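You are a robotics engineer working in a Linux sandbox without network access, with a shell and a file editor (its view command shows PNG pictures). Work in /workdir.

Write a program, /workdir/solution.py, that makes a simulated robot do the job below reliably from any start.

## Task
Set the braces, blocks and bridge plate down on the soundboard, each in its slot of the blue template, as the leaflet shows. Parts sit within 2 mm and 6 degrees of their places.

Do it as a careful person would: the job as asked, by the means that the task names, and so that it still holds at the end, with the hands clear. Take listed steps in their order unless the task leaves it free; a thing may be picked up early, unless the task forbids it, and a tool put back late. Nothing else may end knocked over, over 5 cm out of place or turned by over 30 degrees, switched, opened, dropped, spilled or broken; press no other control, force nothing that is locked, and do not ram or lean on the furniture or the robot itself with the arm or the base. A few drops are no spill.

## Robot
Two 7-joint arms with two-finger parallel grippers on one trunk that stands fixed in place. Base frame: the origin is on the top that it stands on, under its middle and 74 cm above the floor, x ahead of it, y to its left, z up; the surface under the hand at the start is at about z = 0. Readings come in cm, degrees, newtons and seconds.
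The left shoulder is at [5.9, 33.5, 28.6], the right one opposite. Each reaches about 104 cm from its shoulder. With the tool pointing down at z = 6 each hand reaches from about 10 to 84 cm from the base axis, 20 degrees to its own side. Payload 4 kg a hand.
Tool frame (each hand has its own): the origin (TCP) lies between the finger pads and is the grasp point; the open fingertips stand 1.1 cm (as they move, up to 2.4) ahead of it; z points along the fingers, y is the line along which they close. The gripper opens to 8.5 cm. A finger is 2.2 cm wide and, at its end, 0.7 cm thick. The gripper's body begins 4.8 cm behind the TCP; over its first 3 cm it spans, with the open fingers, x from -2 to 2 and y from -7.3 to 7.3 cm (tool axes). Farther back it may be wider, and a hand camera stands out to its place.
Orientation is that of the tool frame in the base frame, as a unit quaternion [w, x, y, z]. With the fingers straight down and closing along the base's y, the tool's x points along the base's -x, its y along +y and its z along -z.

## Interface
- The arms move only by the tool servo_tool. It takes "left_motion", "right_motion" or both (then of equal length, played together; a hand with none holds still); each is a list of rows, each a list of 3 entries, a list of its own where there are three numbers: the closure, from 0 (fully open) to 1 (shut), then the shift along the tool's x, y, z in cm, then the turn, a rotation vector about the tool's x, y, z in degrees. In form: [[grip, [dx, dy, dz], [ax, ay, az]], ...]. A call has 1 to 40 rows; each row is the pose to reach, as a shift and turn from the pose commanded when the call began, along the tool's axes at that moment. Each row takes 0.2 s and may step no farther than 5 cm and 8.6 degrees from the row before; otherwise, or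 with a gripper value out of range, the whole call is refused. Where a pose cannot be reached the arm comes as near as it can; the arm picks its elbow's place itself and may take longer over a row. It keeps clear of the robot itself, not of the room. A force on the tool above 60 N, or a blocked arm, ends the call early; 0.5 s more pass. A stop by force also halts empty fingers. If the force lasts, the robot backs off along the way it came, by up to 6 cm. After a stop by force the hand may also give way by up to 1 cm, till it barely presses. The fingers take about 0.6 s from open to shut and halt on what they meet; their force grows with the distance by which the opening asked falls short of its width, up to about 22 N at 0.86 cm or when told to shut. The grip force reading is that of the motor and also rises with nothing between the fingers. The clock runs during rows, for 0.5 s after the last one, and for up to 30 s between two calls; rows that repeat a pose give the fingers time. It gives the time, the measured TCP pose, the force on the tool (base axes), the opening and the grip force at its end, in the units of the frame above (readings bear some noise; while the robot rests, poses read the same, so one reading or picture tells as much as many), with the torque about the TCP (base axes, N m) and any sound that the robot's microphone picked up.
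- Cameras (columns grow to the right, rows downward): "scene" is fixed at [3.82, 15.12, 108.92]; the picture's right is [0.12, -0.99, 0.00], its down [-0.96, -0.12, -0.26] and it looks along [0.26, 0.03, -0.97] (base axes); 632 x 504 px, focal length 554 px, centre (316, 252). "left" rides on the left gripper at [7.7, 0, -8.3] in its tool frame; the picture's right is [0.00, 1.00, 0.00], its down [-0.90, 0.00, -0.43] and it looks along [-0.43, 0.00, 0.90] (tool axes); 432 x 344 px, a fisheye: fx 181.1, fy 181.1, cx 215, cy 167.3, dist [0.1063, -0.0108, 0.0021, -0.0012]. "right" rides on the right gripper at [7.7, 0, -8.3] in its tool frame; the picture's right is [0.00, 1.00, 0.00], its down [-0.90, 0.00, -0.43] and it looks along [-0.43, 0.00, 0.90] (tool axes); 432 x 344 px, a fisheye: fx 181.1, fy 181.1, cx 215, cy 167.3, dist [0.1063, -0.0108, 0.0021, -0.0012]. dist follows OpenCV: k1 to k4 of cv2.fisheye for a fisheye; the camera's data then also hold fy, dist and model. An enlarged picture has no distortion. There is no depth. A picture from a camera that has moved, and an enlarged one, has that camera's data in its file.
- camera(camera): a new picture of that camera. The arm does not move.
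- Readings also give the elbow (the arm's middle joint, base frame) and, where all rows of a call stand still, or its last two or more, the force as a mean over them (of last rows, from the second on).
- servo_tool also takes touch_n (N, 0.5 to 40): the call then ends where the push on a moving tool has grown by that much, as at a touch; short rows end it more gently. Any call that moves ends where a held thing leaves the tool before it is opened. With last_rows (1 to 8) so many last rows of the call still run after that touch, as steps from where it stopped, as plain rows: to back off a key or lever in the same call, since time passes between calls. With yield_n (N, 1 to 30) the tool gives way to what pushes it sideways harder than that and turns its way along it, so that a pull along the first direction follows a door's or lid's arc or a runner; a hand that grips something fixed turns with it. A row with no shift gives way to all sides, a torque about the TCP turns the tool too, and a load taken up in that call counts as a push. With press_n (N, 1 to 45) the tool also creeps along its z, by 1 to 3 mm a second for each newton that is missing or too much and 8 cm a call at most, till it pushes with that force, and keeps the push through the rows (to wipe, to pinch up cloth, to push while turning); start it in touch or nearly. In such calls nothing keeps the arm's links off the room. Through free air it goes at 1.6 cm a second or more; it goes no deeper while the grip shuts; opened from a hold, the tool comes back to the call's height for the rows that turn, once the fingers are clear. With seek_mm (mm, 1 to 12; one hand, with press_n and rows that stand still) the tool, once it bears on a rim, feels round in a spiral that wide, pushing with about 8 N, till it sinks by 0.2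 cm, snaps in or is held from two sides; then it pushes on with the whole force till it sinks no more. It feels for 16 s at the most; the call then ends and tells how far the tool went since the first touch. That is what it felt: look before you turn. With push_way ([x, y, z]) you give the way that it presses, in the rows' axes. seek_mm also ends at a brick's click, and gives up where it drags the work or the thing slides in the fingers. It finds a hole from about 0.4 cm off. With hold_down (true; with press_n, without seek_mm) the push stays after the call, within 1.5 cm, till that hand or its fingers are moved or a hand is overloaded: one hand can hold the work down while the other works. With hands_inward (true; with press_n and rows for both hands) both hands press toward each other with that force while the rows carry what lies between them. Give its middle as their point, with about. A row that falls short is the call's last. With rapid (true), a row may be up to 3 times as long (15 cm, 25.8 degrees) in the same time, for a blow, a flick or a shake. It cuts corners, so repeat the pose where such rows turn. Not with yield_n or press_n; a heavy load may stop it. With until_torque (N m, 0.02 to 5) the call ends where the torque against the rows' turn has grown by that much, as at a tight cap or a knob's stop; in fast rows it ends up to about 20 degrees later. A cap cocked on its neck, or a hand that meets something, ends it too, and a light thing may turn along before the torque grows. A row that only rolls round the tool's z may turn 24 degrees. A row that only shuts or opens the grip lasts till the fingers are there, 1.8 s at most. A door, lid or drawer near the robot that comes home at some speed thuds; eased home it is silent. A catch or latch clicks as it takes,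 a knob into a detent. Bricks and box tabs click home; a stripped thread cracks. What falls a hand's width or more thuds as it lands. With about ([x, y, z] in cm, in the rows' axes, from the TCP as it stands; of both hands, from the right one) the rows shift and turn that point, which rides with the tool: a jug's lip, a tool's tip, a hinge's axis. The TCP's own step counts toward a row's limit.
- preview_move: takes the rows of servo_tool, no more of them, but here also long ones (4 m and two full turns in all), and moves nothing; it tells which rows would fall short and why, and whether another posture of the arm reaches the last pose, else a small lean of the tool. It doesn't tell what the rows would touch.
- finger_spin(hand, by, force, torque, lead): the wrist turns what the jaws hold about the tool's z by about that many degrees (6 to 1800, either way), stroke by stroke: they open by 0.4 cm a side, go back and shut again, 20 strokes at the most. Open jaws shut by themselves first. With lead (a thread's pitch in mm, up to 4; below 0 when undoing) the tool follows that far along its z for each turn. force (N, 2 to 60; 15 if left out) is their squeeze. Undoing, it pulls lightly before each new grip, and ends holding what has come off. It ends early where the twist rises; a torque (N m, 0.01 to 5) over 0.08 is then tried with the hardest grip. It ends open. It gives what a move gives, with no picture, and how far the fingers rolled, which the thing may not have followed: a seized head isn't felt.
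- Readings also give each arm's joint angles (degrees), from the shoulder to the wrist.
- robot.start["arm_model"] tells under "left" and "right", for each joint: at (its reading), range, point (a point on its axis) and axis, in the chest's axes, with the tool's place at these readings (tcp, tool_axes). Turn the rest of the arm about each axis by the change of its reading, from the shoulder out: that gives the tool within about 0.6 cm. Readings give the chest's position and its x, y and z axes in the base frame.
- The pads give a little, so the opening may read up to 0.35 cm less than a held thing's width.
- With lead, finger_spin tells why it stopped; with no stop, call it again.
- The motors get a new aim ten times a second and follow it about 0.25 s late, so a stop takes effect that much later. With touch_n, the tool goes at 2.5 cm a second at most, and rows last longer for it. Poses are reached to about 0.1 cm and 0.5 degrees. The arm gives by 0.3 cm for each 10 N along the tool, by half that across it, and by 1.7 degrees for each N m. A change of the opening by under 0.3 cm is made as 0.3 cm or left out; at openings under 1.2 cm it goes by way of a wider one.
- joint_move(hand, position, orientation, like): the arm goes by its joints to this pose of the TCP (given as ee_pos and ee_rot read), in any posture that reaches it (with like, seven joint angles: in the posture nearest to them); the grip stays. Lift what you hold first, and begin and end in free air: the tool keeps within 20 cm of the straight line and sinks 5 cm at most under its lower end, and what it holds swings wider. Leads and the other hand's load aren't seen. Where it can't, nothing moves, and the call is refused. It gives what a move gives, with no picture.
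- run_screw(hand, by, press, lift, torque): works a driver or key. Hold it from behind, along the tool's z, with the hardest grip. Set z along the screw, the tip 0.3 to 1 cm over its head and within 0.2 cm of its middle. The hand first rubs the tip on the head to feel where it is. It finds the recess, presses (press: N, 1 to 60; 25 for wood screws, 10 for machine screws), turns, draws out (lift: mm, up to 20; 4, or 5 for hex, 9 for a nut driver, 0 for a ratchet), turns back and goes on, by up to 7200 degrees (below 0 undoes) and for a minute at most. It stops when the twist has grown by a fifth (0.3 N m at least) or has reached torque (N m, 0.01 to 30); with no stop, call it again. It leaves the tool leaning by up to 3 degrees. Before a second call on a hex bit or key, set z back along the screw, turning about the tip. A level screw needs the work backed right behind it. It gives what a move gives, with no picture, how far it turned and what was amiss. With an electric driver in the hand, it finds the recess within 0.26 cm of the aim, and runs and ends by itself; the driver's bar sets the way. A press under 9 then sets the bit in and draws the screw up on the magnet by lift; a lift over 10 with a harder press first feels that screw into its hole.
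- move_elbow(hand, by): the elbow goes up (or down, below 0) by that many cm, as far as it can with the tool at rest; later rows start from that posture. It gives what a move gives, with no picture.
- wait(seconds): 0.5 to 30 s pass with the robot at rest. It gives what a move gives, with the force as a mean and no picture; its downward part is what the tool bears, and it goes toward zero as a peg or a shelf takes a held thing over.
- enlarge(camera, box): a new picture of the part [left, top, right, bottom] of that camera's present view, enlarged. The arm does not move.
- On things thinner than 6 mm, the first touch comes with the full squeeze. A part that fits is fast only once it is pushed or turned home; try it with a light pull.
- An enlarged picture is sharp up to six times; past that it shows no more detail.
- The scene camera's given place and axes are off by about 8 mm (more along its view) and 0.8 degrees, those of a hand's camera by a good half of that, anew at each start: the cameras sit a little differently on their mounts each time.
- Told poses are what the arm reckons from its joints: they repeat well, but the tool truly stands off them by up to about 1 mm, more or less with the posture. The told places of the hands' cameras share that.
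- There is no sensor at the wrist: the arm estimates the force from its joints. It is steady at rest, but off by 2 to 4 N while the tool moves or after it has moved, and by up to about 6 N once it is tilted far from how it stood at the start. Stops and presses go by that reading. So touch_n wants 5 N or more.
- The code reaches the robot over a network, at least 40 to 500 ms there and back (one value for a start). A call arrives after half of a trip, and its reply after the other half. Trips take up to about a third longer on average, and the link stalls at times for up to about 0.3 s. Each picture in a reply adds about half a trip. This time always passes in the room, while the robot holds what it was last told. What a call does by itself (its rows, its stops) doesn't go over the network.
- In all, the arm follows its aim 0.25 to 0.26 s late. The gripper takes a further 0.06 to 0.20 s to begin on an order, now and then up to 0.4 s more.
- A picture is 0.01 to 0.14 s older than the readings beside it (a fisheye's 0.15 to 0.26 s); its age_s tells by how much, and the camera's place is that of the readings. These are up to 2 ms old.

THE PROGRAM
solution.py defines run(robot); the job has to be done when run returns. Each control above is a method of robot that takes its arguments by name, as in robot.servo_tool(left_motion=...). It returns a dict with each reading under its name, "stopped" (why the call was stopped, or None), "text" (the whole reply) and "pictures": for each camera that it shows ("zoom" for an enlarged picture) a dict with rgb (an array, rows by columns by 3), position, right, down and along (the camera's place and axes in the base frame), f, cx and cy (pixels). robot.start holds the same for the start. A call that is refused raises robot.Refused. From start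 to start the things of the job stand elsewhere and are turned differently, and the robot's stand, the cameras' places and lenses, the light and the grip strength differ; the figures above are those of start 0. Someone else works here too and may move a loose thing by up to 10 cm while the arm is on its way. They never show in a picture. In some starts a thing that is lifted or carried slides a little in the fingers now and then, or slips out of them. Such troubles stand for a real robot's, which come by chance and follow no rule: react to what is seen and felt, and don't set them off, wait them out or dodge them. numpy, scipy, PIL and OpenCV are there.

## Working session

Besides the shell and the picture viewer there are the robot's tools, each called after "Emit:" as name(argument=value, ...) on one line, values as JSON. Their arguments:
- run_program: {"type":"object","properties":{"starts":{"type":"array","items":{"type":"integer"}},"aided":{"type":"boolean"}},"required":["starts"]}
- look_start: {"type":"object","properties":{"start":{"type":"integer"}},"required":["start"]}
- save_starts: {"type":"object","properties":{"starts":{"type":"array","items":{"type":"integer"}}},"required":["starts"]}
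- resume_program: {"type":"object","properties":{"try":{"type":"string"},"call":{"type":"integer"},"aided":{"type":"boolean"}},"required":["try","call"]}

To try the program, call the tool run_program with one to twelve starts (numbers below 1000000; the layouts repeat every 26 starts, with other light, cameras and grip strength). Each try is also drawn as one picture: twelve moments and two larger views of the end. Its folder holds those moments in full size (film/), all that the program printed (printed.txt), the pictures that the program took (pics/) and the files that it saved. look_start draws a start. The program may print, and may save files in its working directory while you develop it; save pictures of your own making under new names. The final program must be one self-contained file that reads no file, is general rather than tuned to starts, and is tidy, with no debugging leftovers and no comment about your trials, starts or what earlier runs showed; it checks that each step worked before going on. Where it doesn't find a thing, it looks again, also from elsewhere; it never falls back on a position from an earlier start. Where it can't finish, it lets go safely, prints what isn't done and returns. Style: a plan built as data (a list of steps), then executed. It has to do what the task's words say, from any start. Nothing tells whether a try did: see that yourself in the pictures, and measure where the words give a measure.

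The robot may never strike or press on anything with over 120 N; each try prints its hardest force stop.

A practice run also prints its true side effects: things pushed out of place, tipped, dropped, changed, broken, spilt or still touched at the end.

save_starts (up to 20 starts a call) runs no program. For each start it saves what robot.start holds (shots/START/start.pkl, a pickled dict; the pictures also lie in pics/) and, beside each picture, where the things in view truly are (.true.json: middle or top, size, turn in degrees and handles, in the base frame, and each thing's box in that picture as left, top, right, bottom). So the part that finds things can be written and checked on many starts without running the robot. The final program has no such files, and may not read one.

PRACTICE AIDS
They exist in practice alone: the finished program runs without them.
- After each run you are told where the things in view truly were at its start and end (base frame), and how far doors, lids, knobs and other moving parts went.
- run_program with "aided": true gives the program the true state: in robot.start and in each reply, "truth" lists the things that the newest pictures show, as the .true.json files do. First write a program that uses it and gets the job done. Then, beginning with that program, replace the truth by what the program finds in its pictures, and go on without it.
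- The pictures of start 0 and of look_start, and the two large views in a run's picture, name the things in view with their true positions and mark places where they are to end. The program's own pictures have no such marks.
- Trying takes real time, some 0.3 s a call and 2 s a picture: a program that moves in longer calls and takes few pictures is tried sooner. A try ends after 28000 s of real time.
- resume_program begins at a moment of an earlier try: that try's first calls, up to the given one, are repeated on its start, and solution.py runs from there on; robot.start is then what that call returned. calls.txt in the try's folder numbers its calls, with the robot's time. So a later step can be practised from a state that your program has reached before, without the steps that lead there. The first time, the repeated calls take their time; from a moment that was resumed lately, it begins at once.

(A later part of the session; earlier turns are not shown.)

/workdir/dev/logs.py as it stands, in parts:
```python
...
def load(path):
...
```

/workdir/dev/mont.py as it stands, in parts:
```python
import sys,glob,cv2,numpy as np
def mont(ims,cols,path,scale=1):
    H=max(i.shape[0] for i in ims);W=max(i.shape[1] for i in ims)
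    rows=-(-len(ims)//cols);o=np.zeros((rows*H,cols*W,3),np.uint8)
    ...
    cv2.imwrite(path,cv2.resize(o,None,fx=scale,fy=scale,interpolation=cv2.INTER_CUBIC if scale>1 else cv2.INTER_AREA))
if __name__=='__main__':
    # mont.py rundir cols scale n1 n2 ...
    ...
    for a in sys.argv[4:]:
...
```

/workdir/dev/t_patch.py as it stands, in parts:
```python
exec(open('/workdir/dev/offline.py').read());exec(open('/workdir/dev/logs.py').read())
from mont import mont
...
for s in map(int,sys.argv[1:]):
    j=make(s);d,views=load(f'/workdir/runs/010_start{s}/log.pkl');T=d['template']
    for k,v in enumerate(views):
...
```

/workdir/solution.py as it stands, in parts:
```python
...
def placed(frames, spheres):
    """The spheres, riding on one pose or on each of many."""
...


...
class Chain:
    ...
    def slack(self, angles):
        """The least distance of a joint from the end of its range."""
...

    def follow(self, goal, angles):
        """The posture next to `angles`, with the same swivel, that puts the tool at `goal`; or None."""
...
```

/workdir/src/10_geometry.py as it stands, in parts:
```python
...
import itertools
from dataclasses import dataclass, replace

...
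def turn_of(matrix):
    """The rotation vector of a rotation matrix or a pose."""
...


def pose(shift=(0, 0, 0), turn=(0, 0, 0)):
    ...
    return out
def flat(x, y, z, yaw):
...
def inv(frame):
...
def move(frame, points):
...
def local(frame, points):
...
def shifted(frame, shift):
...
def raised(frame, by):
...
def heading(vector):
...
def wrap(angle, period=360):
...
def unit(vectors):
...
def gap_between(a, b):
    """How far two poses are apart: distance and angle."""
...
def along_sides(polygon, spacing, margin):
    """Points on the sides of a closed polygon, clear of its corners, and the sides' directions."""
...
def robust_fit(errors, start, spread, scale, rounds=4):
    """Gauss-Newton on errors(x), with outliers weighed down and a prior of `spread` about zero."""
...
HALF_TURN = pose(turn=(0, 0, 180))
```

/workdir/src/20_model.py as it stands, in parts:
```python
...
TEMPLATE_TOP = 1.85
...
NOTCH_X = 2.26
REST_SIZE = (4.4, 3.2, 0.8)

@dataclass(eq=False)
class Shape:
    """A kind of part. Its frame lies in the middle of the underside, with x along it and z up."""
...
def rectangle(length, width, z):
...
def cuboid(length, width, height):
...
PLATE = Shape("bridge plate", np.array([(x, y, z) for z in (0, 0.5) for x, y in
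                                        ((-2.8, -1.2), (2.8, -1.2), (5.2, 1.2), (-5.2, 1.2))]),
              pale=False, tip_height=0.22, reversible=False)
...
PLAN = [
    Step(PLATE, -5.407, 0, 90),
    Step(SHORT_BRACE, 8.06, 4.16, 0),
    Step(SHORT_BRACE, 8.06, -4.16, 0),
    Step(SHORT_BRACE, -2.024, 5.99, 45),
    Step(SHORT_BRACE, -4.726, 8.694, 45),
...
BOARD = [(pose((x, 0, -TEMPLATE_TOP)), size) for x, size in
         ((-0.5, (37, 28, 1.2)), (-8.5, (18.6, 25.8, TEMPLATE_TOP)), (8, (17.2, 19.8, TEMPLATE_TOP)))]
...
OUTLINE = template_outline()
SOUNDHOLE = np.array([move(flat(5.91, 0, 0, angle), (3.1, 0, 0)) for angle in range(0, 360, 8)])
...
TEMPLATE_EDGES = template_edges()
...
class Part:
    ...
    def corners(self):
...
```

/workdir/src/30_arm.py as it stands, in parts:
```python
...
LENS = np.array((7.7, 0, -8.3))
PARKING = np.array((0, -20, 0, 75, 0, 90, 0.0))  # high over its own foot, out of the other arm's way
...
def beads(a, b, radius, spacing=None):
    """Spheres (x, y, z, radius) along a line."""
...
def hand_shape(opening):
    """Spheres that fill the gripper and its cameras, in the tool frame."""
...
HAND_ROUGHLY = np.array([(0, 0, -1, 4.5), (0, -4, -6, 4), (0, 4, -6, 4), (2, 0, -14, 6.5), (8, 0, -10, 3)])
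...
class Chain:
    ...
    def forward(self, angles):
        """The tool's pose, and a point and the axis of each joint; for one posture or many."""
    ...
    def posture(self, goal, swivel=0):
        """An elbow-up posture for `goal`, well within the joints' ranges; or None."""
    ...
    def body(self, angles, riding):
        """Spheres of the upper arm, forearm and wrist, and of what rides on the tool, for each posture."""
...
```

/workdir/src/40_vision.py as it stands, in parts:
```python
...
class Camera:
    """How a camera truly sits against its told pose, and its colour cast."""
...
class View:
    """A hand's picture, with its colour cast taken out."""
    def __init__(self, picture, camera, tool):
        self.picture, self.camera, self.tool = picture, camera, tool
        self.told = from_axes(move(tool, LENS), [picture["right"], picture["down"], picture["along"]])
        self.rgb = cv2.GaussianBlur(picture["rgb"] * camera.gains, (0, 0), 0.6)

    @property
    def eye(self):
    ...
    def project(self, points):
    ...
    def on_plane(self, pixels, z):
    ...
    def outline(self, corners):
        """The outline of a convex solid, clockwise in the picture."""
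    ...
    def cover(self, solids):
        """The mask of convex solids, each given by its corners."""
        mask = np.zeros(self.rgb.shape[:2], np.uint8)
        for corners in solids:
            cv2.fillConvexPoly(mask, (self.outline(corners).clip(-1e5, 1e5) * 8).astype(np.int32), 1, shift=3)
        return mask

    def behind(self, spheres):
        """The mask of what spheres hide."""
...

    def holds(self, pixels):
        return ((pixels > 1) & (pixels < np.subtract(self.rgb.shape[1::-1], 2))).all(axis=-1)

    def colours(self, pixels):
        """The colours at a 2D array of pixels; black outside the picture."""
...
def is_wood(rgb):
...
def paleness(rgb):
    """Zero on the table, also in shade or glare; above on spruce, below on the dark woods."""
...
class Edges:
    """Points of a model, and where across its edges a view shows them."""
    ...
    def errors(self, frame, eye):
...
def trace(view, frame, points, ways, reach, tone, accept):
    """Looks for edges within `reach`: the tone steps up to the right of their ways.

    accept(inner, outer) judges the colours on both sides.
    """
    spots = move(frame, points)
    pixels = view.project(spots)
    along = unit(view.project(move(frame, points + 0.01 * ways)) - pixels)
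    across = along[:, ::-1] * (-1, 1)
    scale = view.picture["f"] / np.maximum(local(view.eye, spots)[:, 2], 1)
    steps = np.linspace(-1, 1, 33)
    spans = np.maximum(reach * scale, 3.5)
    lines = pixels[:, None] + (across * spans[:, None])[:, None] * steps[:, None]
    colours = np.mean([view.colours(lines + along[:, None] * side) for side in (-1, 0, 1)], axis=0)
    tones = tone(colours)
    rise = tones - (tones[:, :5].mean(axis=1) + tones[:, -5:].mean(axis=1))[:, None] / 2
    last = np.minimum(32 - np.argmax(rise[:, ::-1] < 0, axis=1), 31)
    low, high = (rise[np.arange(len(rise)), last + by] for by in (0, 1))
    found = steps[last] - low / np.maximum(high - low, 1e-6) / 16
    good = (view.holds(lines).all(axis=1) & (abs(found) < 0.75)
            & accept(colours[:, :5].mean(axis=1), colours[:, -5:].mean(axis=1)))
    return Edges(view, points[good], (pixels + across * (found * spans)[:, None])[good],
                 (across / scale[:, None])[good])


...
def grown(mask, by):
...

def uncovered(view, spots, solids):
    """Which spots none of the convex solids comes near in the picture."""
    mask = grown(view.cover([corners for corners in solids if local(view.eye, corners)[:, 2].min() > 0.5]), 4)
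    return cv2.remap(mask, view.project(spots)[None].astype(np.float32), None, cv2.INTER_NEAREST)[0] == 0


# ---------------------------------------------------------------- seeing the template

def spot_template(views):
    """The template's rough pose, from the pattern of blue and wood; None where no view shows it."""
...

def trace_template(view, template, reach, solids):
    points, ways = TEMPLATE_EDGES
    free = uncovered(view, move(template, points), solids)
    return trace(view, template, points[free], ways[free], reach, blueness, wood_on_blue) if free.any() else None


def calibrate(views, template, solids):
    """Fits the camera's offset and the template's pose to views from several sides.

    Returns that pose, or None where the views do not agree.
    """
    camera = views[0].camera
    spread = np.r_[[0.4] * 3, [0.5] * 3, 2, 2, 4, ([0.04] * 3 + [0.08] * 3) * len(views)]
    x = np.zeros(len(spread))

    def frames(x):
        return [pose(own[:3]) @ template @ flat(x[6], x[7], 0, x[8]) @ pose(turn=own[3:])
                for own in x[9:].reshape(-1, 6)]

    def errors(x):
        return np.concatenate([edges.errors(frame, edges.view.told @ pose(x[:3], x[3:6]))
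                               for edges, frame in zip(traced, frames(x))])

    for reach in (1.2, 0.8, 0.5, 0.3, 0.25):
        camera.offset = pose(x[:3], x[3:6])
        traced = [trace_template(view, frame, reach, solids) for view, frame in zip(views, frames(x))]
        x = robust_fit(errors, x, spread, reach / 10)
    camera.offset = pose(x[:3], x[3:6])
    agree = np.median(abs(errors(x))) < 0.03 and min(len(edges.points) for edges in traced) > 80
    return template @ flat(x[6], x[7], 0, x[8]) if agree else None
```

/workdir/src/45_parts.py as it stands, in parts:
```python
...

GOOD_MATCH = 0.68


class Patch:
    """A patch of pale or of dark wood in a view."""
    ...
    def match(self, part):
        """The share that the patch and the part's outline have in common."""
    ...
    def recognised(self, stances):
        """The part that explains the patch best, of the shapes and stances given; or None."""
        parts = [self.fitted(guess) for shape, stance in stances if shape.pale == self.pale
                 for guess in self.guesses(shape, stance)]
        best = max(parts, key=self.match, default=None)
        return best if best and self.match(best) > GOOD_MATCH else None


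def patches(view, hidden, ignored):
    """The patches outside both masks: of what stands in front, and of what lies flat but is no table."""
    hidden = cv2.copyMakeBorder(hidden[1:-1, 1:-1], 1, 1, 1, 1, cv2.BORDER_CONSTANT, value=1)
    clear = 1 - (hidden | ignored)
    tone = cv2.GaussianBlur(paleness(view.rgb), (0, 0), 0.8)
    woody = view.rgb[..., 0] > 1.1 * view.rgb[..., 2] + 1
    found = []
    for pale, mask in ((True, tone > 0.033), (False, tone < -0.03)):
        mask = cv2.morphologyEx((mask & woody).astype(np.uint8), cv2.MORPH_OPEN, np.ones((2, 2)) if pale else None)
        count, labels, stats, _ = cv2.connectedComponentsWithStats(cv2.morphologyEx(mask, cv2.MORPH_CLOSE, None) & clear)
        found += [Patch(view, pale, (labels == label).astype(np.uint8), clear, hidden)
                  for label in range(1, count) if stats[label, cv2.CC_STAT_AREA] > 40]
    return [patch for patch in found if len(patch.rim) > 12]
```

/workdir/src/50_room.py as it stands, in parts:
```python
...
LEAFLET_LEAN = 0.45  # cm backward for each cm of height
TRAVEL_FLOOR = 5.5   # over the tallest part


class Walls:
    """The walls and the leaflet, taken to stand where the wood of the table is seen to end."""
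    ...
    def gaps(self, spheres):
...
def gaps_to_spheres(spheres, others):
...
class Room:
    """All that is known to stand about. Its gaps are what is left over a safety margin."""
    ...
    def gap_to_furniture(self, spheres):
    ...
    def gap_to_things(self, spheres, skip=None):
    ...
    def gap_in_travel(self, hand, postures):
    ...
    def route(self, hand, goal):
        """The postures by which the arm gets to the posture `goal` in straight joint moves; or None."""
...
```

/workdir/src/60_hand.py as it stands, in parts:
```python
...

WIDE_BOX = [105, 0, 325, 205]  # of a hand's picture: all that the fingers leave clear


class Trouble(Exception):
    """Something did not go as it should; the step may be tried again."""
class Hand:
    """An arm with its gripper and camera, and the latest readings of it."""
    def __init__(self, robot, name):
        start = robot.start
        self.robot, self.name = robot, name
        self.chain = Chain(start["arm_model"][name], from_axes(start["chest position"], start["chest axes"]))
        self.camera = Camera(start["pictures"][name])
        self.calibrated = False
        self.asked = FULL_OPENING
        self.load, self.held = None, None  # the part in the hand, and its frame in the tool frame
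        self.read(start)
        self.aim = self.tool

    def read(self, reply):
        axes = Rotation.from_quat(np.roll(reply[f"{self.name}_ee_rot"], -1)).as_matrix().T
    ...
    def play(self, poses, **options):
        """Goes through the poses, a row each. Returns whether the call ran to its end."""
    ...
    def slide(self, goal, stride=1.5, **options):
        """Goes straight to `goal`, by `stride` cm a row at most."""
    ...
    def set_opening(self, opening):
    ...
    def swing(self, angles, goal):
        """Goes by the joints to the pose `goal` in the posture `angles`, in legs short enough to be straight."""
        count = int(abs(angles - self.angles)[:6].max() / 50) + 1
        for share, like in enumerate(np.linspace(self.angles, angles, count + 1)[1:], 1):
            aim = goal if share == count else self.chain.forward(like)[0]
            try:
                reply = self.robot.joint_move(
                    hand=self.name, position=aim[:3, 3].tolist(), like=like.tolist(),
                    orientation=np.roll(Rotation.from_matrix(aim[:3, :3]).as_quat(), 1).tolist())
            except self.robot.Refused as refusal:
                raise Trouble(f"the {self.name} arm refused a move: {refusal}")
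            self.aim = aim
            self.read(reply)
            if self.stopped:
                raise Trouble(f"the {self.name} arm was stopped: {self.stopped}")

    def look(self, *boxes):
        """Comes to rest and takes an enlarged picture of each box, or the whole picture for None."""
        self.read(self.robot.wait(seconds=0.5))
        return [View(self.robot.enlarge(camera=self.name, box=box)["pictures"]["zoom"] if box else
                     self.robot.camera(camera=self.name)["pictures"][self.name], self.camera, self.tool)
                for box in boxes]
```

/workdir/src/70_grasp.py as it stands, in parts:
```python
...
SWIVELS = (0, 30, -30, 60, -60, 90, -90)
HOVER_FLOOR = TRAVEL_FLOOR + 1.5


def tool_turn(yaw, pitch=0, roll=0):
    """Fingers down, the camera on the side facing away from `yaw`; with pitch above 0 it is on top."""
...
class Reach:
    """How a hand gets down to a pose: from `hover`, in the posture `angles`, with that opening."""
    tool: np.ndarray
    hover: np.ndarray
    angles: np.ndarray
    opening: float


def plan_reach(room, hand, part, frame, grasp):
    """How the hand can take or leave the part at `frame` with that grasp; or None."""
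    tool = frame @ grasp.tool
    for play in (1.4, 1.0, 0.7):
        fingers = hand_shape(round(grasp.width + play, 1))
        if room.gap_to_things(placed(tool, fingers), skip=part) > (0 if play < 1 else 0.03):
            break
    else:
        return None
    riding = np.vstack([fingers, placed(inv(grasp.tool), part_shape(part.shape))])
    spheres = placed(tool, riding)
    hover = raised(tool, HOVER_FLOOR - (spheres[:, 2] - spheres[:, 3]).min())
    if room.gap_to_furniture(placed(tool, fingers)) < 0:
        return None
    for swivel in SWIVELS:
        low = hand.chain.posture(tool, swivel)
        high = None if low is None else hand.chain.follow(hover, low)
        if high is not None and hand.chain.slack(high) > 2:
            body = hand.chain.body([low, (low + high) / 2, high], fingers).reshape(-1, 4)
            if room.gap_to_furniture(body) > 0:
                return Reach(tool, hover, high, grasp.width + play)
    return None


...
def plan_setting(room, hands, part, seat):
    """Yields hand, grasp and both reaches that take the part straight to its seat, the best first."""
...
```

```bash
cd /workdir; python3 - <<'E'
s=open('src/45_parts.py').read()
a=s.index('def patches(')
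s=s[:a]+'''def patches(view, hidden, clear):
    """The patches within the mask `clear`; `hidden` is the mask of what stands in front."""
    tone = cv2.GaussianBlur(paleness(view.rgb), (0, 0), 0.5)
    table = is_wood(view.rgb) & (clear > 0) & (abs(tone) < 0.025)
    tone -= np.median(tone[table]) if table.sum() > 5000 else 0
    woody = view.rgb[..., 0] > 1.1 * view.rgb[..., 2] + 1
    found = []
    for pale, mask in ((True, tone > 0.027), (False, tone < -0.028)):
        mask = cv2.morphologyEx(cv2.medianBlur((mask & woody).astype(np.uint8), 3), cv2.MORPH_CLOSE, None)
        count, labels, stats, _ = cv2.connectedComponentsWithStats(mask & clear)
        found += [Patch(view, pale, (labels == label).astype(np.uint8), clear, hidden)
                  for label in range(1, count) if stats[label, cv2.CC_STAT_AREA] > 40]
    return [patch for patch in found if len(patch.rim) > 12]


def notch_evidence(view, part):
    """How much more of the table than of spruce shows where the part should have its notch."""
    _, width, height = part.shape.size
    near = np.sign(local(part.frame, view.eye[:3, 3])[1]) * width / 2
    y, z = (near, 0.3) if part.shape.notch_z < height / 2 else (-near, 1.25)
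    runs = np.linspace(-0.5, 0.5, 11)[:, None] + np.linspace(-0.2, 0.2, 5)
    tones = [paleness(view.colours(view.project(move(part.frame, np.dstack(
        [x + runs, np.full_like(runs, y), np.full_like(runs, z)])))).mean(axis=1)).min() for x in (NOTCH_X, -NOTCH_X)]
    return tones[1] - tones[0]


# ---------------------------------------------------------------- seeing a part over the template

def silhouette(view, frame, corners, spacing=0.12):
    """Points of a convex solid on its outline in the view, and the outline's directions there."""
    order = cv2.convexHull(view.project(move(frame, corners)).astype(np.float32), returnPoints=False)[:, 0]
    return along_sides(corners[order[::-1]], spacing, 0.1)


def trace_part(view, frame, corners, reach, hidden):
    points, ways = silhouette(view, frame, corners)
    free = view.spared(hidden, move(frame, points))
    return trace(view, frame, points[free], ways[free], reach, blueness, wood_on_blue)


def fit_template(view, template, hidden):
    """The template's pose as this view shows it; or None."""
    x = np.zeros(4)
    for reach in (0.4, 0.25):
        edges = trace_template(view, template @ flat(*x), reach, hidden)
        if len(edges.points) < 40:
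            return None
        x = robust_fit(lambda x: edges.errors(template @ flat(*x), view.eye), x, (0.3, 0.3, 0.05, 0.4), 0.03)
    return template @ flat(*x)


def fit_held(view, frame, shape, hidden):
    """The pose of a part that the fingers hold by its sides, as it shows against the blue; or None."""
    def slipped(x):
        return frame @ pose(x[:3], (0, x[3], x[4]))

    x = np.zeros(5)
    for reach in (0.6, 0.35, 0.2):
        edges = trace_part(view, slipped(x), shape.corners, reach, hidden)
        if len(edges.points) < 12:
            return None
        x = robust_fit(lambda x: edges.errors(slipped(x), view.eye), x, (0.5, 0.05, 0.02, 0.5, 0.5), reach / 7)
    return slipped(x) if np.median(abs(edges.errors(slipped(x), view.eye))) < 0.04 else None
'''
open('src/45_parts.py','w').write(s)

s=open('src/40_vision.py').read()
a=s.index('def uncovered');b=s.index('# ---------------------------------------------------------------- seeing the template')
s=s[:a]+s[b:]
s=s.replace('''    def holds(self, pixels):''','''    def spared(self, mask, points):
        """Which points show outside the mask."""
        pixels = self.project(points)
        columns, rows = pixels.round().astype(int).clip(0, np.subtract(mask.shape[::-1], 1)).T
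        return self.holds(pixels) & (mask[rows, columns] == 0)

    def holds(self, pixels):''')
s=s.replace('''        for corners in solids:
            cv2.fillConvexPoly(mask, (self.outline(corners).clip(-1e5, 1e5) * 8).astype(np.int32), 1, shift=3)
''','''        for corners in solids:
            if local(self.eye, corners)[:, 2].max() > 1:
                cv2.fillConvexPoly(mask, (self.outline(corners).clip(-1e5, 1e5) * 8).astype(np.int32), 1, shift=3)
''')
s=s.replace('''def trace_template(view, template, reach, solids):
    points, ways = TEMPLATE_EDGES
    free = uncovered(view, move(template, points), solids)
    return trace(view, template, points[free], ways[free], reach, blueness, wood_on_blue) if free.any() else None


def calibrate(views, template, solids):''','''def trace_template(view, template, reach, hidden):
    points, ways = TEMPLATE_EDGES
    free = view.spared(hidden, move(template, points))
    return trace(view, template, points[free], ways[free], reach, blueness, wood_on_blue)


def calibrate(views, template, solids):''')
s=s.replace('''traced = [trace_template(view, frame, reach, solids) for view, frame in zip(views, frames(x))]''','''traced = [trace_template(view, frame, reach, grown(view.hidden | view.cover(solids), 4))
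                  for view, frame in zip(views, frames(x))]''')
s=s.replace('''    spots = move(frame, points)
    pixels = view.project(spots)
''','''    if not len(points):
        return Edges(view, points, points[:, :2], points[:, :2])
    spots = move(frame, points)
    pixels = view.project(spots)
''')
s=s.replace('''        self.rgb = cv2.GaussianBlur(picture["rgb"] * camera.gains, (0, 0), 0.6)
''','''        self.rgb = cv2.GaussianBlur(picture["rgb"] * camera.gains, (0, 0), 0.6)
        self.hidden = None  # the mask of what the robot hides
''')
open('src/40_vision.py','w').write(s)

s=open('src/60_hand.py').read()
s=s.replace('''WIDE_BOX = [105, 0, 325, 205]  # of a hand's picture: all that the fingers leave clear


''','')
s=s.replace('''        self.read(start)
        self.aim = self.tool
''','''        self.read(start)
        self.aim = self.tool
        self.overview = View(start["pictures"][name], self.camera, self.tool)
''')
a=s.index('    def look(self')
s=s[:a]+'''    def settle(self, goal):
        """Goes to `goal` and makes up for what the arm then falls short."""
        self.slide(goal)
        for _ in range(3):
            distance, angle = gap_between(self.tool, goal)
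            if distance < 0.025 and angle < 0.1:
                break
            self.play([self.aim @ inv(self.tool) @ goal])
            self.aim = goal

    def pixels(self, tool, points):
        """Where points show in the whole picture, with the tool at that pose."""
        return self.overview.project(move(self.overview.tool, local(tool, points)))

    def look(self, points):
        """Comes to rest and takes an enlarged picture of the points, as far as the camera sees them."""
        self.read(self.robot.wait(seconds=0.5))
        pixels, size = self.pixels(self.tool, points), self.overview.rgb.shape[1::-1]
        low, high = np.clip([pixels.min(axis=0), pixels.max(axis=0)], (95, 0), (size[0] - 95, 235))
        side = max(*(high - low), 72)
        corner = np.clip((low + high - side) / 2, 0, np.subtract(size, side))
        reply = self.robot.enlarge(camera=self.name, box=np.r_[corner, corner + side].astype(int).tolist())
        return View(reply["pictures"]["zoom"], self.camera, self.tool)
'''
open('src/60_hand.py','w').write(s)
E
cat > src/80_job.py <<'E'


# ---------------------------------------------------------------- moving about and looking

def around(middle, radius):
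    return move(pose(middle), rectangle(2 * radius, 2 * radius, 0))


class Worker:
    """Moves the arms through the room and keeps what is known of it up to date."""

    def __init__(self, robot):
        self.hands = [Hand(robot, name) for name in ("left", "right")]
        overviews = [hand.overview for hand in self.hands]
        template = spot_template(overviews)
        self.room = Room(self.hands, template, Walls(overviews, template))

    def travel(self, hand, angles, goal=None):
        """Takes the arm to a posture. Returns whether there was a free way."""
        stops = self.room.route(hand, angles)
        for stop in stops or []:
            hand.swing(stop, goal if stop is angles and goal is not None else hand.chain.forward(stop)[0])
        return stops is not None

    def park(self, hand):
        if abs(hand.angles - PARKING).max() > 15 and not self.travel(hand, PARKING):
            raise Trouble(f"the {hand.name} arm has no free way to its rest")

    def look(self, hand, points):
        view = hand.look(points)
        other = self.room.other(hand)
        view.hidden = view.behind(np.vstack([
            self.room.fixed, hand.chain.body(hand.angles, hand_shape(round(hand.opening, 1)))[0],
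            other.chain.body(other.angles, HAND_ROUGHLY)[0]]))
        return view

    def viewpoints(self, hand, target, eyes, yaws):
        """Yields postures that put the camera at one of the eyes, with the target in plain sight."""
        for pitch, swivel, eye in itertools.product((0, 20, -20, 40), SWIVELS[:3], eyes):
            if gaps_to_spheres(beads(eye, target + 2 * unit(eye - target), 0, 1), self.room.fixed).min() < 0:
                continue
            goals = [pose(eye) @ tool_turn(yaw, pitch) @ pose(-LENS) for yaw in yaws]
            askew = [np.linalg.norm((hand.pixels(goal, target) - (215, 110)) / (110, 65)) for goal in goals]
            postures = [hand.chain.posture(goal, swivel) for goal, off in zip(goals, askew) if off < 1]
            postures = [angles for angles in postures
                        if angles is not None and self.room.gap_in_travel(hand, angles) > 0.5]
            if postures:
                yield min(postures, key=lambda angles: abs(angles - hand.angles).max())

    def look_from(self, hand, points, offsets, yaws=range(0, 360, 30)):
        """A view of the points from the first of the offsets that the camera can get to; or None."""
        target = np.mean(points, axis=0)
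        for angles in itertools.islice(self.viewpoints(hand, target, target + np.array(offsets), yaws), 3):
            self.park(self.room.other(hand))
            if self.travel(hand, angles):
                return self.look(hand, points)
        return None

    def calibrate(self, hand):
        """Finds how the hand's camera sits, from views of the template that are turned against each other."""
        room, views = self.room, []
        inward = heading(hand.chain.shoulder - room.template[:3, 3])
        for turn, x, y in ((-135, -6, 0), (-45, 5, 3), (45, -6, 0), (135, 5, -3)):
            offsets = [(0, 0, 26)] + [move(flat(0, 0, 0, inward + way), (9, 0, 25)) for way in (180, 0, 90, -90)]
            views.append(self.look_from(hand, around(move(room.template, (x, y, 0)), 20), offsets,
                                        [inward + turn + by for by in (0, 20, -20)]))
        views = [view for view in views if view]
        template = calibrate(views, room.template, [part.corners for part in room.parts]) if len(views) > 1 else None
        if template is None:
            raise Trouble(f"the {hand.name} camera could not be calibrated")
        room.template, hand.calibrated = template, True
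        room.walls = Walls([hand.overview for hand in self.hands], template)
        for view in views:
            self.note(view)

    def note(self, view):
        """Brings the list of loose parts up to date with a view. Returns the parts that it confirms."""
        room = self.room
        hidden = cv2.copyMakeBorder(view.hidden[1:-1, 1:-1], 1, 1, 1, 1, cv2.BORDER_CONSTANT, value=1)
        ignored = grown(view.cover([move(room.template @ foot, cuboid(*size)) for foot, size in BOARD]
                                   + [part.corners for part in room.seated.values()]), 2)
        clear = 1 - (hidden | ignored)
        found, seen = patches(view, hidden, clear), []
        for patch in found:
            spot = view.on_plane(patch.pixels.mean(axis=0)[None], 1)[0]
            if not view.sees_well(spot) or room.walls.gaps(np.r_[spot, 0][None])[0] < -1:
                continue
            known = [part for part in room.loose if part.shape.pale == patch.pale and patch.match(part) > 0.1]
            part = max(map(patch.fitted, known), key=patch.match, default=None)
            if patch.whole and (part is None or patch.match(part) < 0.8):
                other = patch.recognised(STANCES)
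                if other and (part is None or patch.match(other) > patch.match(part) + 0.1):
                    part = other
            if part and patch.match(part) > GOOD_MATCH:
                room.loose = [old for old in room.loose if old not in known] + [part]
                seen.append(part)
        for part in [part for part in room.loose if part not in seen and view.sees_well(part.middle)]:
            model = view.cover([part.corners])
            shown = sum(cv2.countNonZero(model & patch.mask) for patch in found if patch.pale == part.shape.pale)
            expected = cv2.countNonZero(model & clear)
            if expected > 0.5 * cv2.contourArea(view.outline(part.corners)) and shown < 0.25 * expected:
                room.loose.remove(part)
        return seen
E
python3 - <<'E'
s=open('/workdir/src/40_vision.py').read()
s=s.replace('''    def holds(self, pixels):''','''    def sees_well(self, point):
        """Whether the camera is near enough to a point, and steeply enough over it, to measure a part there."""
        way = self.eye[:3, 3] - point
        return np.linalg.norm(way) < min(48, 1.6 * way[2])

    def holds(self, pixels):''')
open('/workdir/src/40_vision.py','w').write(s)
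E
```

```text
(no output)
```

```bash
cd /workdir; python3 - <<'E'
s=open('src/20_model.py').read()
s=s.replace('''@dataclass(eq=False)
class Part:''','''def on_blue(points):
    """Which points of the template's plane lie on the blue."""
    def inside(polygon):
        return np.array([cv2.pointPolygonTest(polygon[:, :2].astype(np.float32), point[:2], False) > 0
                         for point in points])

    return inside(OUTLINE) & ~np.any([inside(SOUNDHOLE)] + [inside(step.rim) for step in PLAN], axis=0)


@dataclass(eq=False)
class Part:''')
open('src/20_model.py','w').write(s)
s=open('src/45_parts.py').read()
s=s.replace('''GOOD_MATCH = 0.68
''','''GOOD_MATCH = 0.68
STANCES = [(shape, pose((0, 0, REST_SIZE[2] * (shape is PLATE))))
           for shape in dict.fromkeys(step.shape for step in PLAN) if shape is not SLIM_BRACE]
''')
s=s.replace('''        best = max(parts, key=self.match, default=None)
        return best if best and self.match(best) > GOOD_MATCH else None
''','''        return max((part for part in parts if self.clear[self.view.cover([part.corners]) > 0].mean() > 0.6),
                   key=self.match, default=None)
''')
open('src/45_parts.py','w').write(s)
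s=open('src/70_grasp.py').read()
s=s.replace('''    """How a hand gets down to a pose: from `hover`, in the posture `angles`, with that opening."""
    tool: np.ndarray''','''    """How a hand gets down to a part at `frame`: from `hover`, in the posture `angles`, with that opening."""
    frame: np.ndarray
    tool: np.ndarray''')
s=s.replace("return Reach(tool, hover, high, grasp.width + play)","return Reach(frame, tool, hover, high, grasp.width + play)")
open('src/70_grasp.py','w').write(s)
s=open('src/60_hand.py').read()
s=s.replace("self.calibrated = False","self.calibrated = None  # not tried yet")
s=s.replace('''    def pixels(self''','''    def rise(self):
        """Goes straight up to the height of travel."""
        spheres = placed(self.tool, self.riding)
        self.aim = self.tool
        self.slide(raised(self.tool, max(0, HOVER_FLOOR - (spheres[:, 2] - spheres[:, 3]).min())))

    def pixels(self''')
open('src/60_hand.py','w').write(s)
s=open('src/70_grasp.py').read()
s=s.replace("HOVER_FLOOR = TRAVEL_FLOOR + 1.5\n","")
open('src/70_grasp.py','w').write(s)
s=open('src/50_room.py').read()
s=s.replace("# over the tallest part\n","# over the tallest part\nHOVER_FLOOR = TRAVEL_FLOOR + 1.5\n")
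open('src/50_room.py','w').write(s)
s=open('src/80_job.py').read()
s=s.replace('''        if template is None:
            raise Trouble(f"the {hand.name} camera could not be calibrated")
        room.template, hand.calibrated = template, True
        room.walls = Walls([hand.overview for hand in self.hands], template)
        for view in views:
            self.note(view)
''','''        hand.calibrated = template is not None
        if hand.calibrated:
            room.template, room.walls = template, Walls([each.overview for each in self.hands], template)
            for view in views:
                self.note(view)

    def usable(self, hand):
        if hand.calibrated is None:
            self.calibrate(hand)
        return hand.calibrated

    def hands_for(self, point):
        """The hands that may serve a place, the handier first."""
        return sorted((hand for hand in self.hands if hand.calibrated is not False), key=lambda hand:
                      np.linalg.norm(point - hand.chain.shoulder) - 20 * bool(hand.calibrated))

    def look_at(self, points, offsets):
        """A view of the points by either hand; or None."""
        target = np.mean(points, axis=0)
        for hand in self.hands_for(target):
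            if any(True for _ in self.viewpoints(hand, target, target + np.array(offsets))) and self.usable(hand):
                view = self.look_from(hand, points, offsets)
                if view:
                    return view
        return None
''')
s=s.replace("def viewpoints(self, hand, target, eyes, yaws):","def viewpoints(self, hand, target, eyes, yaws=range(0, 360, 30)):")
s+='''
    def missing(self):
        """The lengths of the parts that are still to be set and have not been seen."""
        return (Counter(step.shape.size[0] for step in PLAN if step not in self.room.seated)
                - Counter(part.shape.size[0] for part in self.room.loose))

    def search(self, found, near=None):
        """Looks over the table till found() holds: from above, then once more from the sides."""
        room = self.room
        for offsets in ([(0, 0, 34), (0, -10, 33), (10, 0, 33), (0, 10, 33), (-10, 0, 33)],
                        [(12, -12, 30), (12, 12, 30), (-12, -12, 30), (-12, 12, 30), (0, 0, 26)]):
            spots = [move(room.template, (x, y, -TEMPLATE_TOP)) for x in range(-45, 46, 18) for y in range(-27, 28, 18)]
            spots = [spot for spot in spots if room.walls.gaps(np.r_[spot, 0][None])[0] > 0]
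            while spots and not found():
                middles = [part.middle for part in room.loose] or [room.template[:3, 3]]
                spots.sort(key=lambda spot: np.linalg.norm(spot - (np.mean(middles, axis=0) if near is None else near)))
                view = self.look_at(around(spots.pop(0), 24), offsets)
                if view:
                    self.note(view)

    def find_again(self, view, part):
        """The part as a new view shows it, about where it was."""
        for seen in self.note(view):
            distance, angle = gap_between(seen.frame, part.frame)
            if seen.shape is part.shape and distance < 1.5 and angle < 20:
                return seen
        raise Trouble(f"the {part.shape.name} is not where it was")

    def find_notch(self, part):
        """Looks at a cross brace from the side to learn which of the two it is and which way it faces."""
        sights = [move(part.frame, (x, side * y, z)) for x, y, z in ((0, 17, 19), (9, 17, 20), (-9, 17, 20), (0, 15, 26))
                  for side in (1, -1)]
        marks = move(part.frame, [(-NOTCH_X, 0, 0.3), (NOTCH_X, 0, 0.3)])
        offsets = [eye - part.middle for eye in sights if self.room.gap_to_things(
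            np.vstack([beads(mark + (0, 0, 0.6), eye, 0.3, 0.3) for mark in marks]), skip=part) > 0]
        while offsets:
            view = self.look_at(np.vstack([around(end, 2) for end in part.corners[:4]]), offsets)
            if view is None:
                break
            part = self.find_again(view, part)
            options = [Part(shape, part.frame @ turn, True)
                       for shape in (WIDE_BRACE, SLIM_BRACE) for turn in (pose(), HALF_TURN)]
            options.sort(key=lambda option: notch_evidence(view, option))
            best, second = (notch_evidence(view, option) for option in options[:-3:-1])
            if best > max(0.025, 1.5 * second):
                self.room.loose[self.room.loose.index(part)] = options[-1]
                return
            offsets = [offset for offset in offsets if np.linalg.norm(part.middle + offset - view.eye[:3, 3]) > 4]
        raise Trouble("the notch of a cross brace does not show")
'''
open('src/80_job.py','w').write(s)
E
git mv 2>/dev/null; mv src/80_job.py src/80_worker.py
sed -i 's/^from dataclasses/from collections import Counter\nfrom dataclasses/' src/10_geometry.py
cat > src/90_job.py <<'E'


# ---------------------------------------------------------------- the job

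VIEW_HEIGHT = 1.6  # of a held part over the template while both are measured: clear of the seated braces


class Job(Worker):
    def take(self, hand, part, grasp, reach):
        """Measures the part twice more on the way down, grips it and lifts it."""
        for height in (2.5, 0):
            part = self.find_again(self.look(hand, np.vstack([around(end, 4) for end in part.corners[:4]])), part)
            reach = plan_reach(self.room, hand, part, part.frame, grasp)
            if reach is None:
                raise Trouble(f"there is no room for the fingers at the {part.shape.name}")
            if abs(reach.opening - hand.asked) > 0.1:
                hand.set_opening(reach.opening)
            hand.slide(raised(reach.tool, hand.tool[2, 3] - reach.tool[2, 3]))
            if not hand.slide(raised(reach.tool, height), touch_n=7):
                raise Trouble(f"the fingers met something at the {part.shape.name}")
        hand.settle(reach.tool)
        hand.set_opening(0)
        if abs(hand.opening - grasp.width) > 0.35:
            raise Trouble(f"the fingers missed the {part.shape.name}")
        self.room.loose.remove(part)
        miss = local(part.frame, hand.tool[:3, 3]) - grasp.tool[:3, 3]
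        hand.load, hand.held = part, inv(shifted(grasp.tool, miss * (1, 0, 1)))
        hand.rise()

    def showing_places(self, hand, seat):
        """Poses beside the seat at which the held part's end would show against the blue, the best first."""
        shape, lens = hand.load.shape, local(hand.held, LENS)
        end = shape.corners[np.sign(lens[0]) * shape.corners[:, 0] > 0]
        end = np.vstack([end + (np.sign(lens[0]) * out, 0, 0) for out in (0, 0.3, 0.6)])

        def flaws(frame):
            eye, spots = move(frame, lens), move(frame, end)
            behind = eye + (spots - eye) * (eye[2] / (eye[2] - spots[:, 2:]))
            return 10 * (1 - on_blue(behind).mean()) + np.linalg.norm(frame[:2, 3] - seat[:2, 3]) / 2

        frames = [raised(seat, VIEW_HEIGHT - seat[2, 3]) @ pose((x, side * (y + shape.size[1]), 0))
                  for x in (0, 1.5, -1.5) for y in (0.6, 1.2, 2) for side in (1, -1)]
        for frame in sorted(frames, key=flaws):
            tool = self.room.template @ frame @ inv(hand.held)
            angles = hand.chain.follow(tool, hand.angles)
            if angles is not None and hand.chain.slack(angles) > 1:
                spheres = hand.chain.body(angles, hand.riding)[0]
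                if self.room.gap_to_furniture(spheres) > -0.3 and self.room.gap_to_things(spheres) > 0:
                    yield tool

    def line_up(self, hand, seat):
        """Measures the held part and the template in one view. Returns the tool's pose that seats the part."""
        room, shape = self.room, hand.load.shape
        for tool in itertools.islice(self.showing_places(hand, seat), 3):
            hand.slide(raised(tool, hand.tool[2, 3] - tool[2, 3]))
            hand.slide(tool)
            frame = hand.tool @ hand.held
            view = self.look(hand, np.vstack([around(end, 4) for end in move(frame, shape.corners[:4])]))
            frame = fit_held(view, hand.tool @ hand.held, shape, view.hidden)
            if frame is None:
                continue
            solids = [part.corners for part in room.parts] + [move(frame, shape.corners)]
            template = fit_template(view, room.template, grown(view.hidden | view.cover(solids), 5))
            if template is not None:
                hand.held = inv(hand.tool) @ frame
                return template @ seat @ inv(hand.held)
        raise Trouble(f"the {shape.name} does not show in the hand")

    def insert(self, hand, goal):
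        """Lowers the held part and feels for the slot. Returns whether it sank in."""
        hand.slide(raised(goal, hand.tool[2, 3] - goal[2, 3]))
        hand.settle(raised(goal, 1.8 if hand.load.shape is SLIM_BRACE else 0.8))
        hand.slide(raised(goal, -0.2), stride=0.25, touch_n=5)
        for _ in range(3):
            if hand.tool[2, 3] - goal[2, 3] < 0.15:
                break
            hand.play([hand.aim], press_n=6, seek_mm=3, push_way=(-hand.tool[2, :3]).tolist())
        return hand.tool[2, 3] - goal[2, 3] < 0.15

    def put(self, hand, step, reach):
        if not self.travel(hand, reach.angles, reach.hover):
            raise Trouble("no way to the slot")
        seat = local_frame(self.room.template, reach.frame)
        for _ in range(3):
            goal = self.line_up(hand, seat)
            if self.insert(hand, goal):
                break
            hand.aim = hand.tool
            hand.slide(raised(goal, 2))
        else:
            raise Trouble(f"the {step.shape.name} does not go into its slot")
        hand.set_opening(reach.opening)
        hand.load = None
        hand.rise()
        self.room.seated[step] = Part(step.shape, self.room.template @ step.seat)

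    def set_part(self, step):
        room, length = self.room, step.shape.size[0]
        self.search(lambda: length not in self.missing())
        for part in [part for part in room.loose if part.shape.notch_z and step.shape.notch_z and not part.facing_known]:
            self.find_notch(part)
        seat = room.template @ step.seat
        parts = [part for part in room.loose if part.shape is step.shape]
        for part in sorted(parts, key=lambda part: np.linalg.norm(part.middle - seat[:3, 3])):
            for hand, grasp, pick, put in itertools.islice(plan_setting(room, self.hands_for(part.middle), part, seat), 3):
                if not self.usable(hand):
                    continue
                self.park(room.other(hand))
                hand.set_opening(pick.opening)
                if self.travel(hand, pick.angles, pick.hover):
                    self.take(hand, part, grasp, pick)
                    self.put(hand, step, put)
                    return
        raise Trouble(f"no way to take the {step.shape.name}")


def local_frame(a, b):
    return inv(a) @ b


def run(robot):
    job = Job(robot)
    job.usable(job.hands_for(job.room.template[:3, 3])[0])
    job.search(lambda: not job.missing())
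    job.room.rest = next((raised(part.frame, -REST_SIZE[2]) for part in job.room.loose if part.shape is PLATE), None)
    for step in PLAN:
        try:
            job.set_part(step)
        except Trouble as trouble:
            print(trouble)
            if any(hand.load for hand in job.hands):
                return
            for hand in job.hands:
                if hand.tool[2, 3] < 10:
                    hand.rise()
E
cat > dev/wrap.py <<'E'


# ======== development wrapper
import pickle, time, traceback, os
np.set_printoptions(precision=2, suppress=True, linewidth=220)
LOG = []; T0 = time.time(); NCALL = [0]
def _wrap(cls, name, after=None, before=None):
    old = getattr(cls, name) if not isinstance(cls, dict) else cls[name]
    def new(*a, **k):
        if before: before(*a, **k)
        r = old(*a, **k)
        if after: after(r, *a, **k)
        return r
    if isinstance(cls, dict): cls[name] = new
    else: setattr(cls, name, new)
def _p(*a): print('[%d %.0fs]' % (NCALL[0], time.time() - T0), *a, flush=True)
def _d(f): return '%s %.1f' % (f[:3, 3], heading(f[:2, 0]))
def _e(a, b):
    e = inv(a) @ b
    return '%s mm %s deg' % (np.round(e[:3, 3] * 10, 1), np.round(turn_of(e), 2))
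class _Robot:
    def __init__(self, r): self.r, self.start, self.Refused, self.last = r, r.start, r.Refused, r.start
    def __getattr__(self, n):
        def f(**k):
            NCALL[0] += 1
            self.last = out = getattr(self.r, n)(**k)
            if out.get('stopped') or 'seek_mm' in k: _p('   ', n, {a: b for a, b in k.items() if 'motion' not in a and a not in ('like', 'orientation', 'push_way')}, 'STOP', str(out.get('stopped'))[:200], out['text'].split('clock')[0][:300] if 'seek_mm' in k else '')
            return out
        return f
def _look(v, self, hand, points):
    v.call = NCALL[0]
    LOG.append(dict(call=NCALL[0], hand=hand.name, picture=v.picture, tool=hand.tool, opening=hand.opening, hidden=np.packbits(v.hidden), offset=hand.camera.offset, gains=hand.camera.gains,
                    template=self.room.template, load=hand.load and hand.load.shape.name, held=hand.held, truth=hand.robot.last.get('truth'),
                    loose=[(p.shape.name, p.frame) for p in self.room.loose], seated=[PLAN.index(s) for s in self.room.seated]))
_wrap(Worker, 'look', _look)
_wrap(Worker, 'calibrate', lambda r, s, h: _p('calibrated', h.name, h.calibrated, h.camera.offset[:3, 3], turn_of(h.camera.offset), _d(s.room.template), len(s.room.loose)))
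_wrap(Worker, 'find_notch', lambda r, s, p: _p('notch', [(q.shape.name, _d(q.frame)) for q in s.room.loose if q.facing_known]))
_wrap(Worker, 'find_again', lambda r, s, v, p: _p('   again', _e(p.frame, r.frame)))
_wrap(Job, 'take', lambda r, s, h, p, g, re: _p('   took w=%.2f' % h.opening), lambda s, h, p, g, re: _p('take', p.shape.name, _d(p.frame), h.name, 'cost %.1f' % g.cost, 'lean', np.round(np.degrees(np.arcsin(g.tool[:2, 2]))), 'x %.1f' % g.tool[0, 3], 'open', re.opening))
_wrap(globals(), 'fit_held', lambda r, v, f, *a: _p('   held', None if r is None else _e(f, r)))
_wrap(globals(), 'fit_template', lambda r, v, f, *a: _p('   template', None if r is None else _e(f, r)))
_wrap(Hand, 'settle', lambda r, h, g: _p('   settled', _e(g, h.tool)))
_wrap(Job, 'insert', lambda r, s, h, g: _p('   insert', r, _e(g, h.tool), 'dz %.1f' % (10 * (h.tool[2, 3] - g[2, 3])), h.force))
_run = run
def run(robot):
    try: _run(_Robot(robot))
    finally: pickle.dump(LOG, open('log.pkl', 'wb')); _p('end')
E
cat > dev/devbuild.sh <<'E'
cd /workdir; cat src/[0-9]*.py dev/wrap.py $@ > solution.py; python3 -c "import solution"
E
sh dev/devbuild.sh
```

```text
(no output)
```

Emit:
run_program(starts=[0], aided=true)

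```text
start 0: the program ran to its end; ended at 219 s after 142 calls; force stops 0; side effects: br short1 is still touched; picture: runs/011_start0/film.png
truly, at the start (base frame, cm): wide cross brace middle [54.9, 50.4, 0.8], turned -176.0 degrees; slim cross brace middle [47.1, 33.1, 0.8], turned 6.0 degrees; transverse bar middle [41.2, 28.7, 0.9], turned 5.0 degrees; long tone bar middle [36.9, 24.3, 0.7], turned -6.0 degrees; short tone bar middle [7.1, 46.7, 0.7], turned -133.0 degrees; short brace middle [51.7, 9.5, 0.7], turned 95.0 degrees; short brace middle [21.8, 30.3, 0.7], turned -173.0 degrees; short brace middle [25.2, 34.7, 0.7], turned -39.0 degrees; short brace middle [28.7, 46.5, 0.7], turned 26.0 degrees; short brace middle [32.5, 20.7, 0.7], turned 29.0 degrees; short brace middle [27.9, 30.7, 0.7], turned -22.0 degrees; neck block middle [52.8, 41.1, 2.5], turned 39.0 degrees; tail block middle [22.5, 21.7, 2.5], turned -53.0 degrees; bridge plate middle [37.7, 42.0, 1.1], turned -87.0 degrees; leaflet middle [64.6, 7.4, 13.3], turned -90.0 degrees; plate rest middle [37.7, 42.0, 0.4], turned -87.0 degrees
truly, at the end (base frame, cm): wide cross brace middle [54.9, 50.4, 0.8], turned -176.0 degrees; slim cross brace middle [47.1, 33.1, 0.8], turned 6.0 degrees; transverse bar middle [41.2, 28.7, 0.9], turned 5.0 degrees; long tone bar middle [36.9, 24.3, 0.7], turned -6.0 degrees; short tone bar middle [7.1, 46.7, 0.7], turned -133.0 degrees; short brace middle [39.9, -9.3, 2.1], turned 90.0 degrees; short brace middle [21.8, 30.3, 0.7], turned -173.0 degrees; short brace middle [25.2, 34.7, 0.7], turned -39.0 degrees; short brace middle [28.7, 46.5, 0.7], turned 26.0 degrees; short brace middle [31.6, -9.3, 2.1], turned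 90.0 degrees; short brace middle [40.4, -0.5, 4.1], turned -45.0 degrees; neck block middle [52.8, 41.1, 2.5], turned 39.0 degrees; tail block middle [22.5, 21.7, 2.5], turned -53.0 degrees; bridge plate middle [37.7, 42.0, 1.1], turned -87.0 degrees; leaflet middle [64.6, 7.4, 13.3], turned -90.0 degrees; cream coil middle [29.5, -28.2, 0.7], turned -90.0 degrees
[13 12s] calibrated right True [ 0.38 -0.34  0.27] [-0.58 -0.29 -0.55] [35.75 -1.22  1.85] -90.0 4
[26 23s] calibrated left True [-0.16  0.08  0.17] [0.25 0.14 0.44] [35.74 -1.24  1.85] -90.0 6
[40 30s] take bridge plate [37.78 42.09  0.8 ] 3.5 left cost 0.0 lean [-0.  0.] x 0.0 open 3.8
[42 31s]    again [-1.8  0.1  0. ] mm [ 0.    0.   -0.68] deg
[46 32s]    again [ 0.2 -0.4  0. ] mm [0.   0.   0.26] deg
[52 34s]    settled [0.2 0.1 0.2] mm [0.   0.   0.19] deg
the fingers missed the bridge plate
[54 36s]     servo_tool {} STOP stopped in row 3 (left hand): the held thing left the tool; the commanded pose is now the measured one 
[56 37s] take short brace [51.77  9.13  0.  ] 94.2 left cost 0.0 lean [0. 0.] x -0.0 open 2.0
[58 38s]    again [4.4 0.6 0. ] mm [0.   0.   0.84] deg
[62 39s]    again [-0.7 -0.3  0. ] mm [0.   0.   0.24] deg
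[68 41s]    settled [-0.3 -1.  -0.2] mm [-0.16 -0.01  0.29] deg
[70 42s]    took w=0.59
[75 44s]    held [ 0.7 -0.1  0. ] mm [0.   0.05 0.03] deg
[75 44s]    template [-0.5 -0.   0.6] mm [ 0.    0.   -0.05] deg
[80 46s]    settled [0.4 0.3 0.1] mm [-0.   -0.11  0.01] deg
[81 47s]    insert True [-0.3  0.   0.8] mm [-0.08 -0.03 -0.07] deg dz -0.8 [-0.4  1.2  4.4]
[85 49s] take short brace [32.37 20.41  0.  ] -146.3 left cost 0.0 lean [-0.  0.] x 0.0 open 2.0
[87 50s]    again [-2.9 -1.2  0. ] mm [ 0.    0.   -4.98] deg
[91 51s]    again [-0.5  0.4  0. ] mm [0.   0.   0.23] deg
[97 53s]    settled [-0.2 -0.3  0.1] mm [-0.28  0.16 -0.05] deg
[99 54s]    took w=0.59
[104 58s]    held [ 0.5  0.3 -0. ] mm [ 0.   -0.11  0.1 ] deg
[104 58s]    template [-0.3 -0.3  0.6] mm [0.   0.   0.09] deg
[109 59s]    settled [0.2 0.2 0.2] mm [ 0.32 -0.05  0.17] deg
[110 60s]    insert True [-0.1 -0.4  0.5] mm [0.32 0.11 0.09] deg dz -0.5 [-1.7  0.3  6.2]
[114 63s] take short brace [27.76 30.63  0.  ] 151.7 left cost 1.2 lean [12. -0.] x -0.1 open 2.0
[116 64s]    again [-1.7 -1.5  0. ] mm [0.   0.   6.08] deg
[120 66s]    again [ 0.4 -0.2  0. ] mm [0.   0.   0.34] deg
[126 68s]    settled [ 0.4 -0.6  0.2] mm [-0.14  0.07  0.2 ] deg
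[128 69s]    took w=0.59
[134 72s]    held None
[138 74s]    held None
[142 75s]    held None
the short brace does not show in the hand
[142 75s] end
```

```bash
cd /workdir; sed -n 48,57p runs/011_start0/calls.txt | cut -c1-400; python3 dev/mont.py 011_start0 4 0.8 42-46 75-75 104-104 134-142
```

```text
48 105.3 s servo_tool
49 106.0 s servo_tool
50 106.8 s servo_tool
51 107.5 s servo_tool
52 108.3 s servo_tool
53 113.8 s servo_tool
54 114.8 s servo_tool
55 115.8 s servo_tool
56 118.8 s joint_move
57 119.9 s wait
```

View /tmp/a.png

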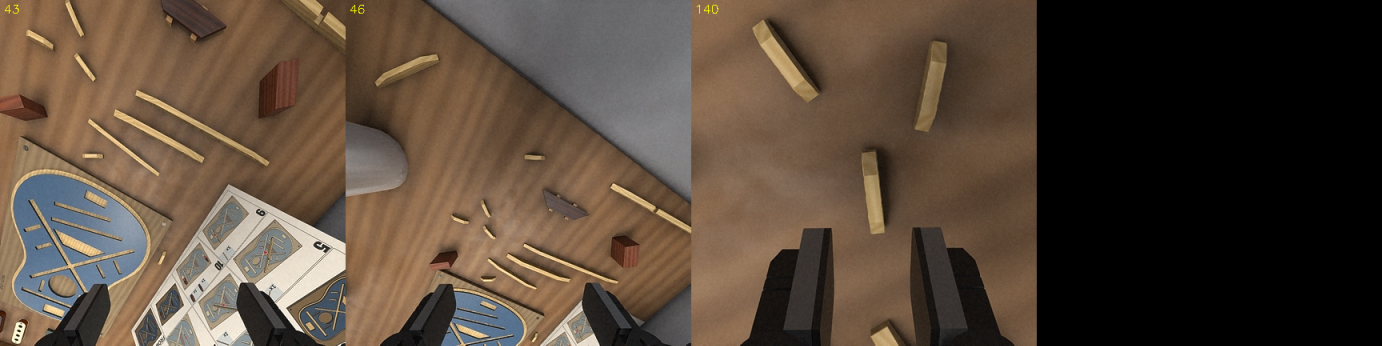

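```bash
cd /workdir; cat > dev/lg.py <<'E'
import pickle,sys,glob
sys.path.insert(0,'/workdir');sys.path.insert(0,'/workdir/dev')
exec(''.join(open(f).read() for f in sorted(glob.glob('/workdir/src/[0-9]*.py'))))
from mont import mont
np.set_printoptions(precision=2,suppress=True,linewidth=220)
SH={s.shape.name:s.shape for s in PLAN}
def rundir(run):
    return sorted(glob.glob(f'/workdir/runs/{run}*'))[0]
def load(run):
    out={}
    for e in pickle.load(open(rundir(run)+'/log.pkl','rb')):
        c=Camera.__new__(Camera);c.offset,c.gains=e['offset'],e['gains']
        v=View(e['picture'],c,e['tool']);v.hidden=np.unpackbits(e['hidden'])[:v.rgb[...,0].size].reshape(v.rgb.shape[:2]);v.e=e;out[e['call']]=v
    return out
def img(v,mask=True):
    im=v.rgb.clip(0,255).astype(np.uint8)[...,::-1].copy()
    if mask: im[(grown(v.hidden,1)-v.hidden)>0]=(255,0,255)
    cv2.putText(im,str(v.e['call']),(4,16),0,.5,(0,255,255));return im
def draw(im,v,corners,col=(0,255,0)):
    cv2.polylines(im,[(v.outline(corners).clip(-9999,9999)*8).astype(np.int32)],True,col,1,cv2.LINE_AA,3)
def dots(im,px,col=(0,0,255)):
    for p in px: cv2.circle(im,tuple((p*8).astype(int).tolist()),8,col,-1,cv2.LINE_AA,3)
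if __name__=='__main__' and sys.argv[0].endswith('lg.py'):
    V=load(sys.argv[1]);ims=[]
    for a in sys.argv[4:]:
        lo,hi=(a.split('-')+[a])[:2]
        for k,v in V.items():
            if int(lo)<=k<=int(hi):
                im=img(v);ims.append(im)
                if v.e['load']: draw(im,v,move(v.tool@v.e['held'],SH[v.e['load']].corners))
                for n,f in v.e['loose']:
                    if local(v.eye,f[:3,3])[2]>5: draw(im,v,move(f,SH[n].corners),(255,255,0))
    mont(ims,int(sys.argv[2]),'/tmp/a.png',float(sys.argv[3]))
E
python3 dev/lg.py 011 4 0.9 42-46 75 104 134-142
```

```text
(no output)
```

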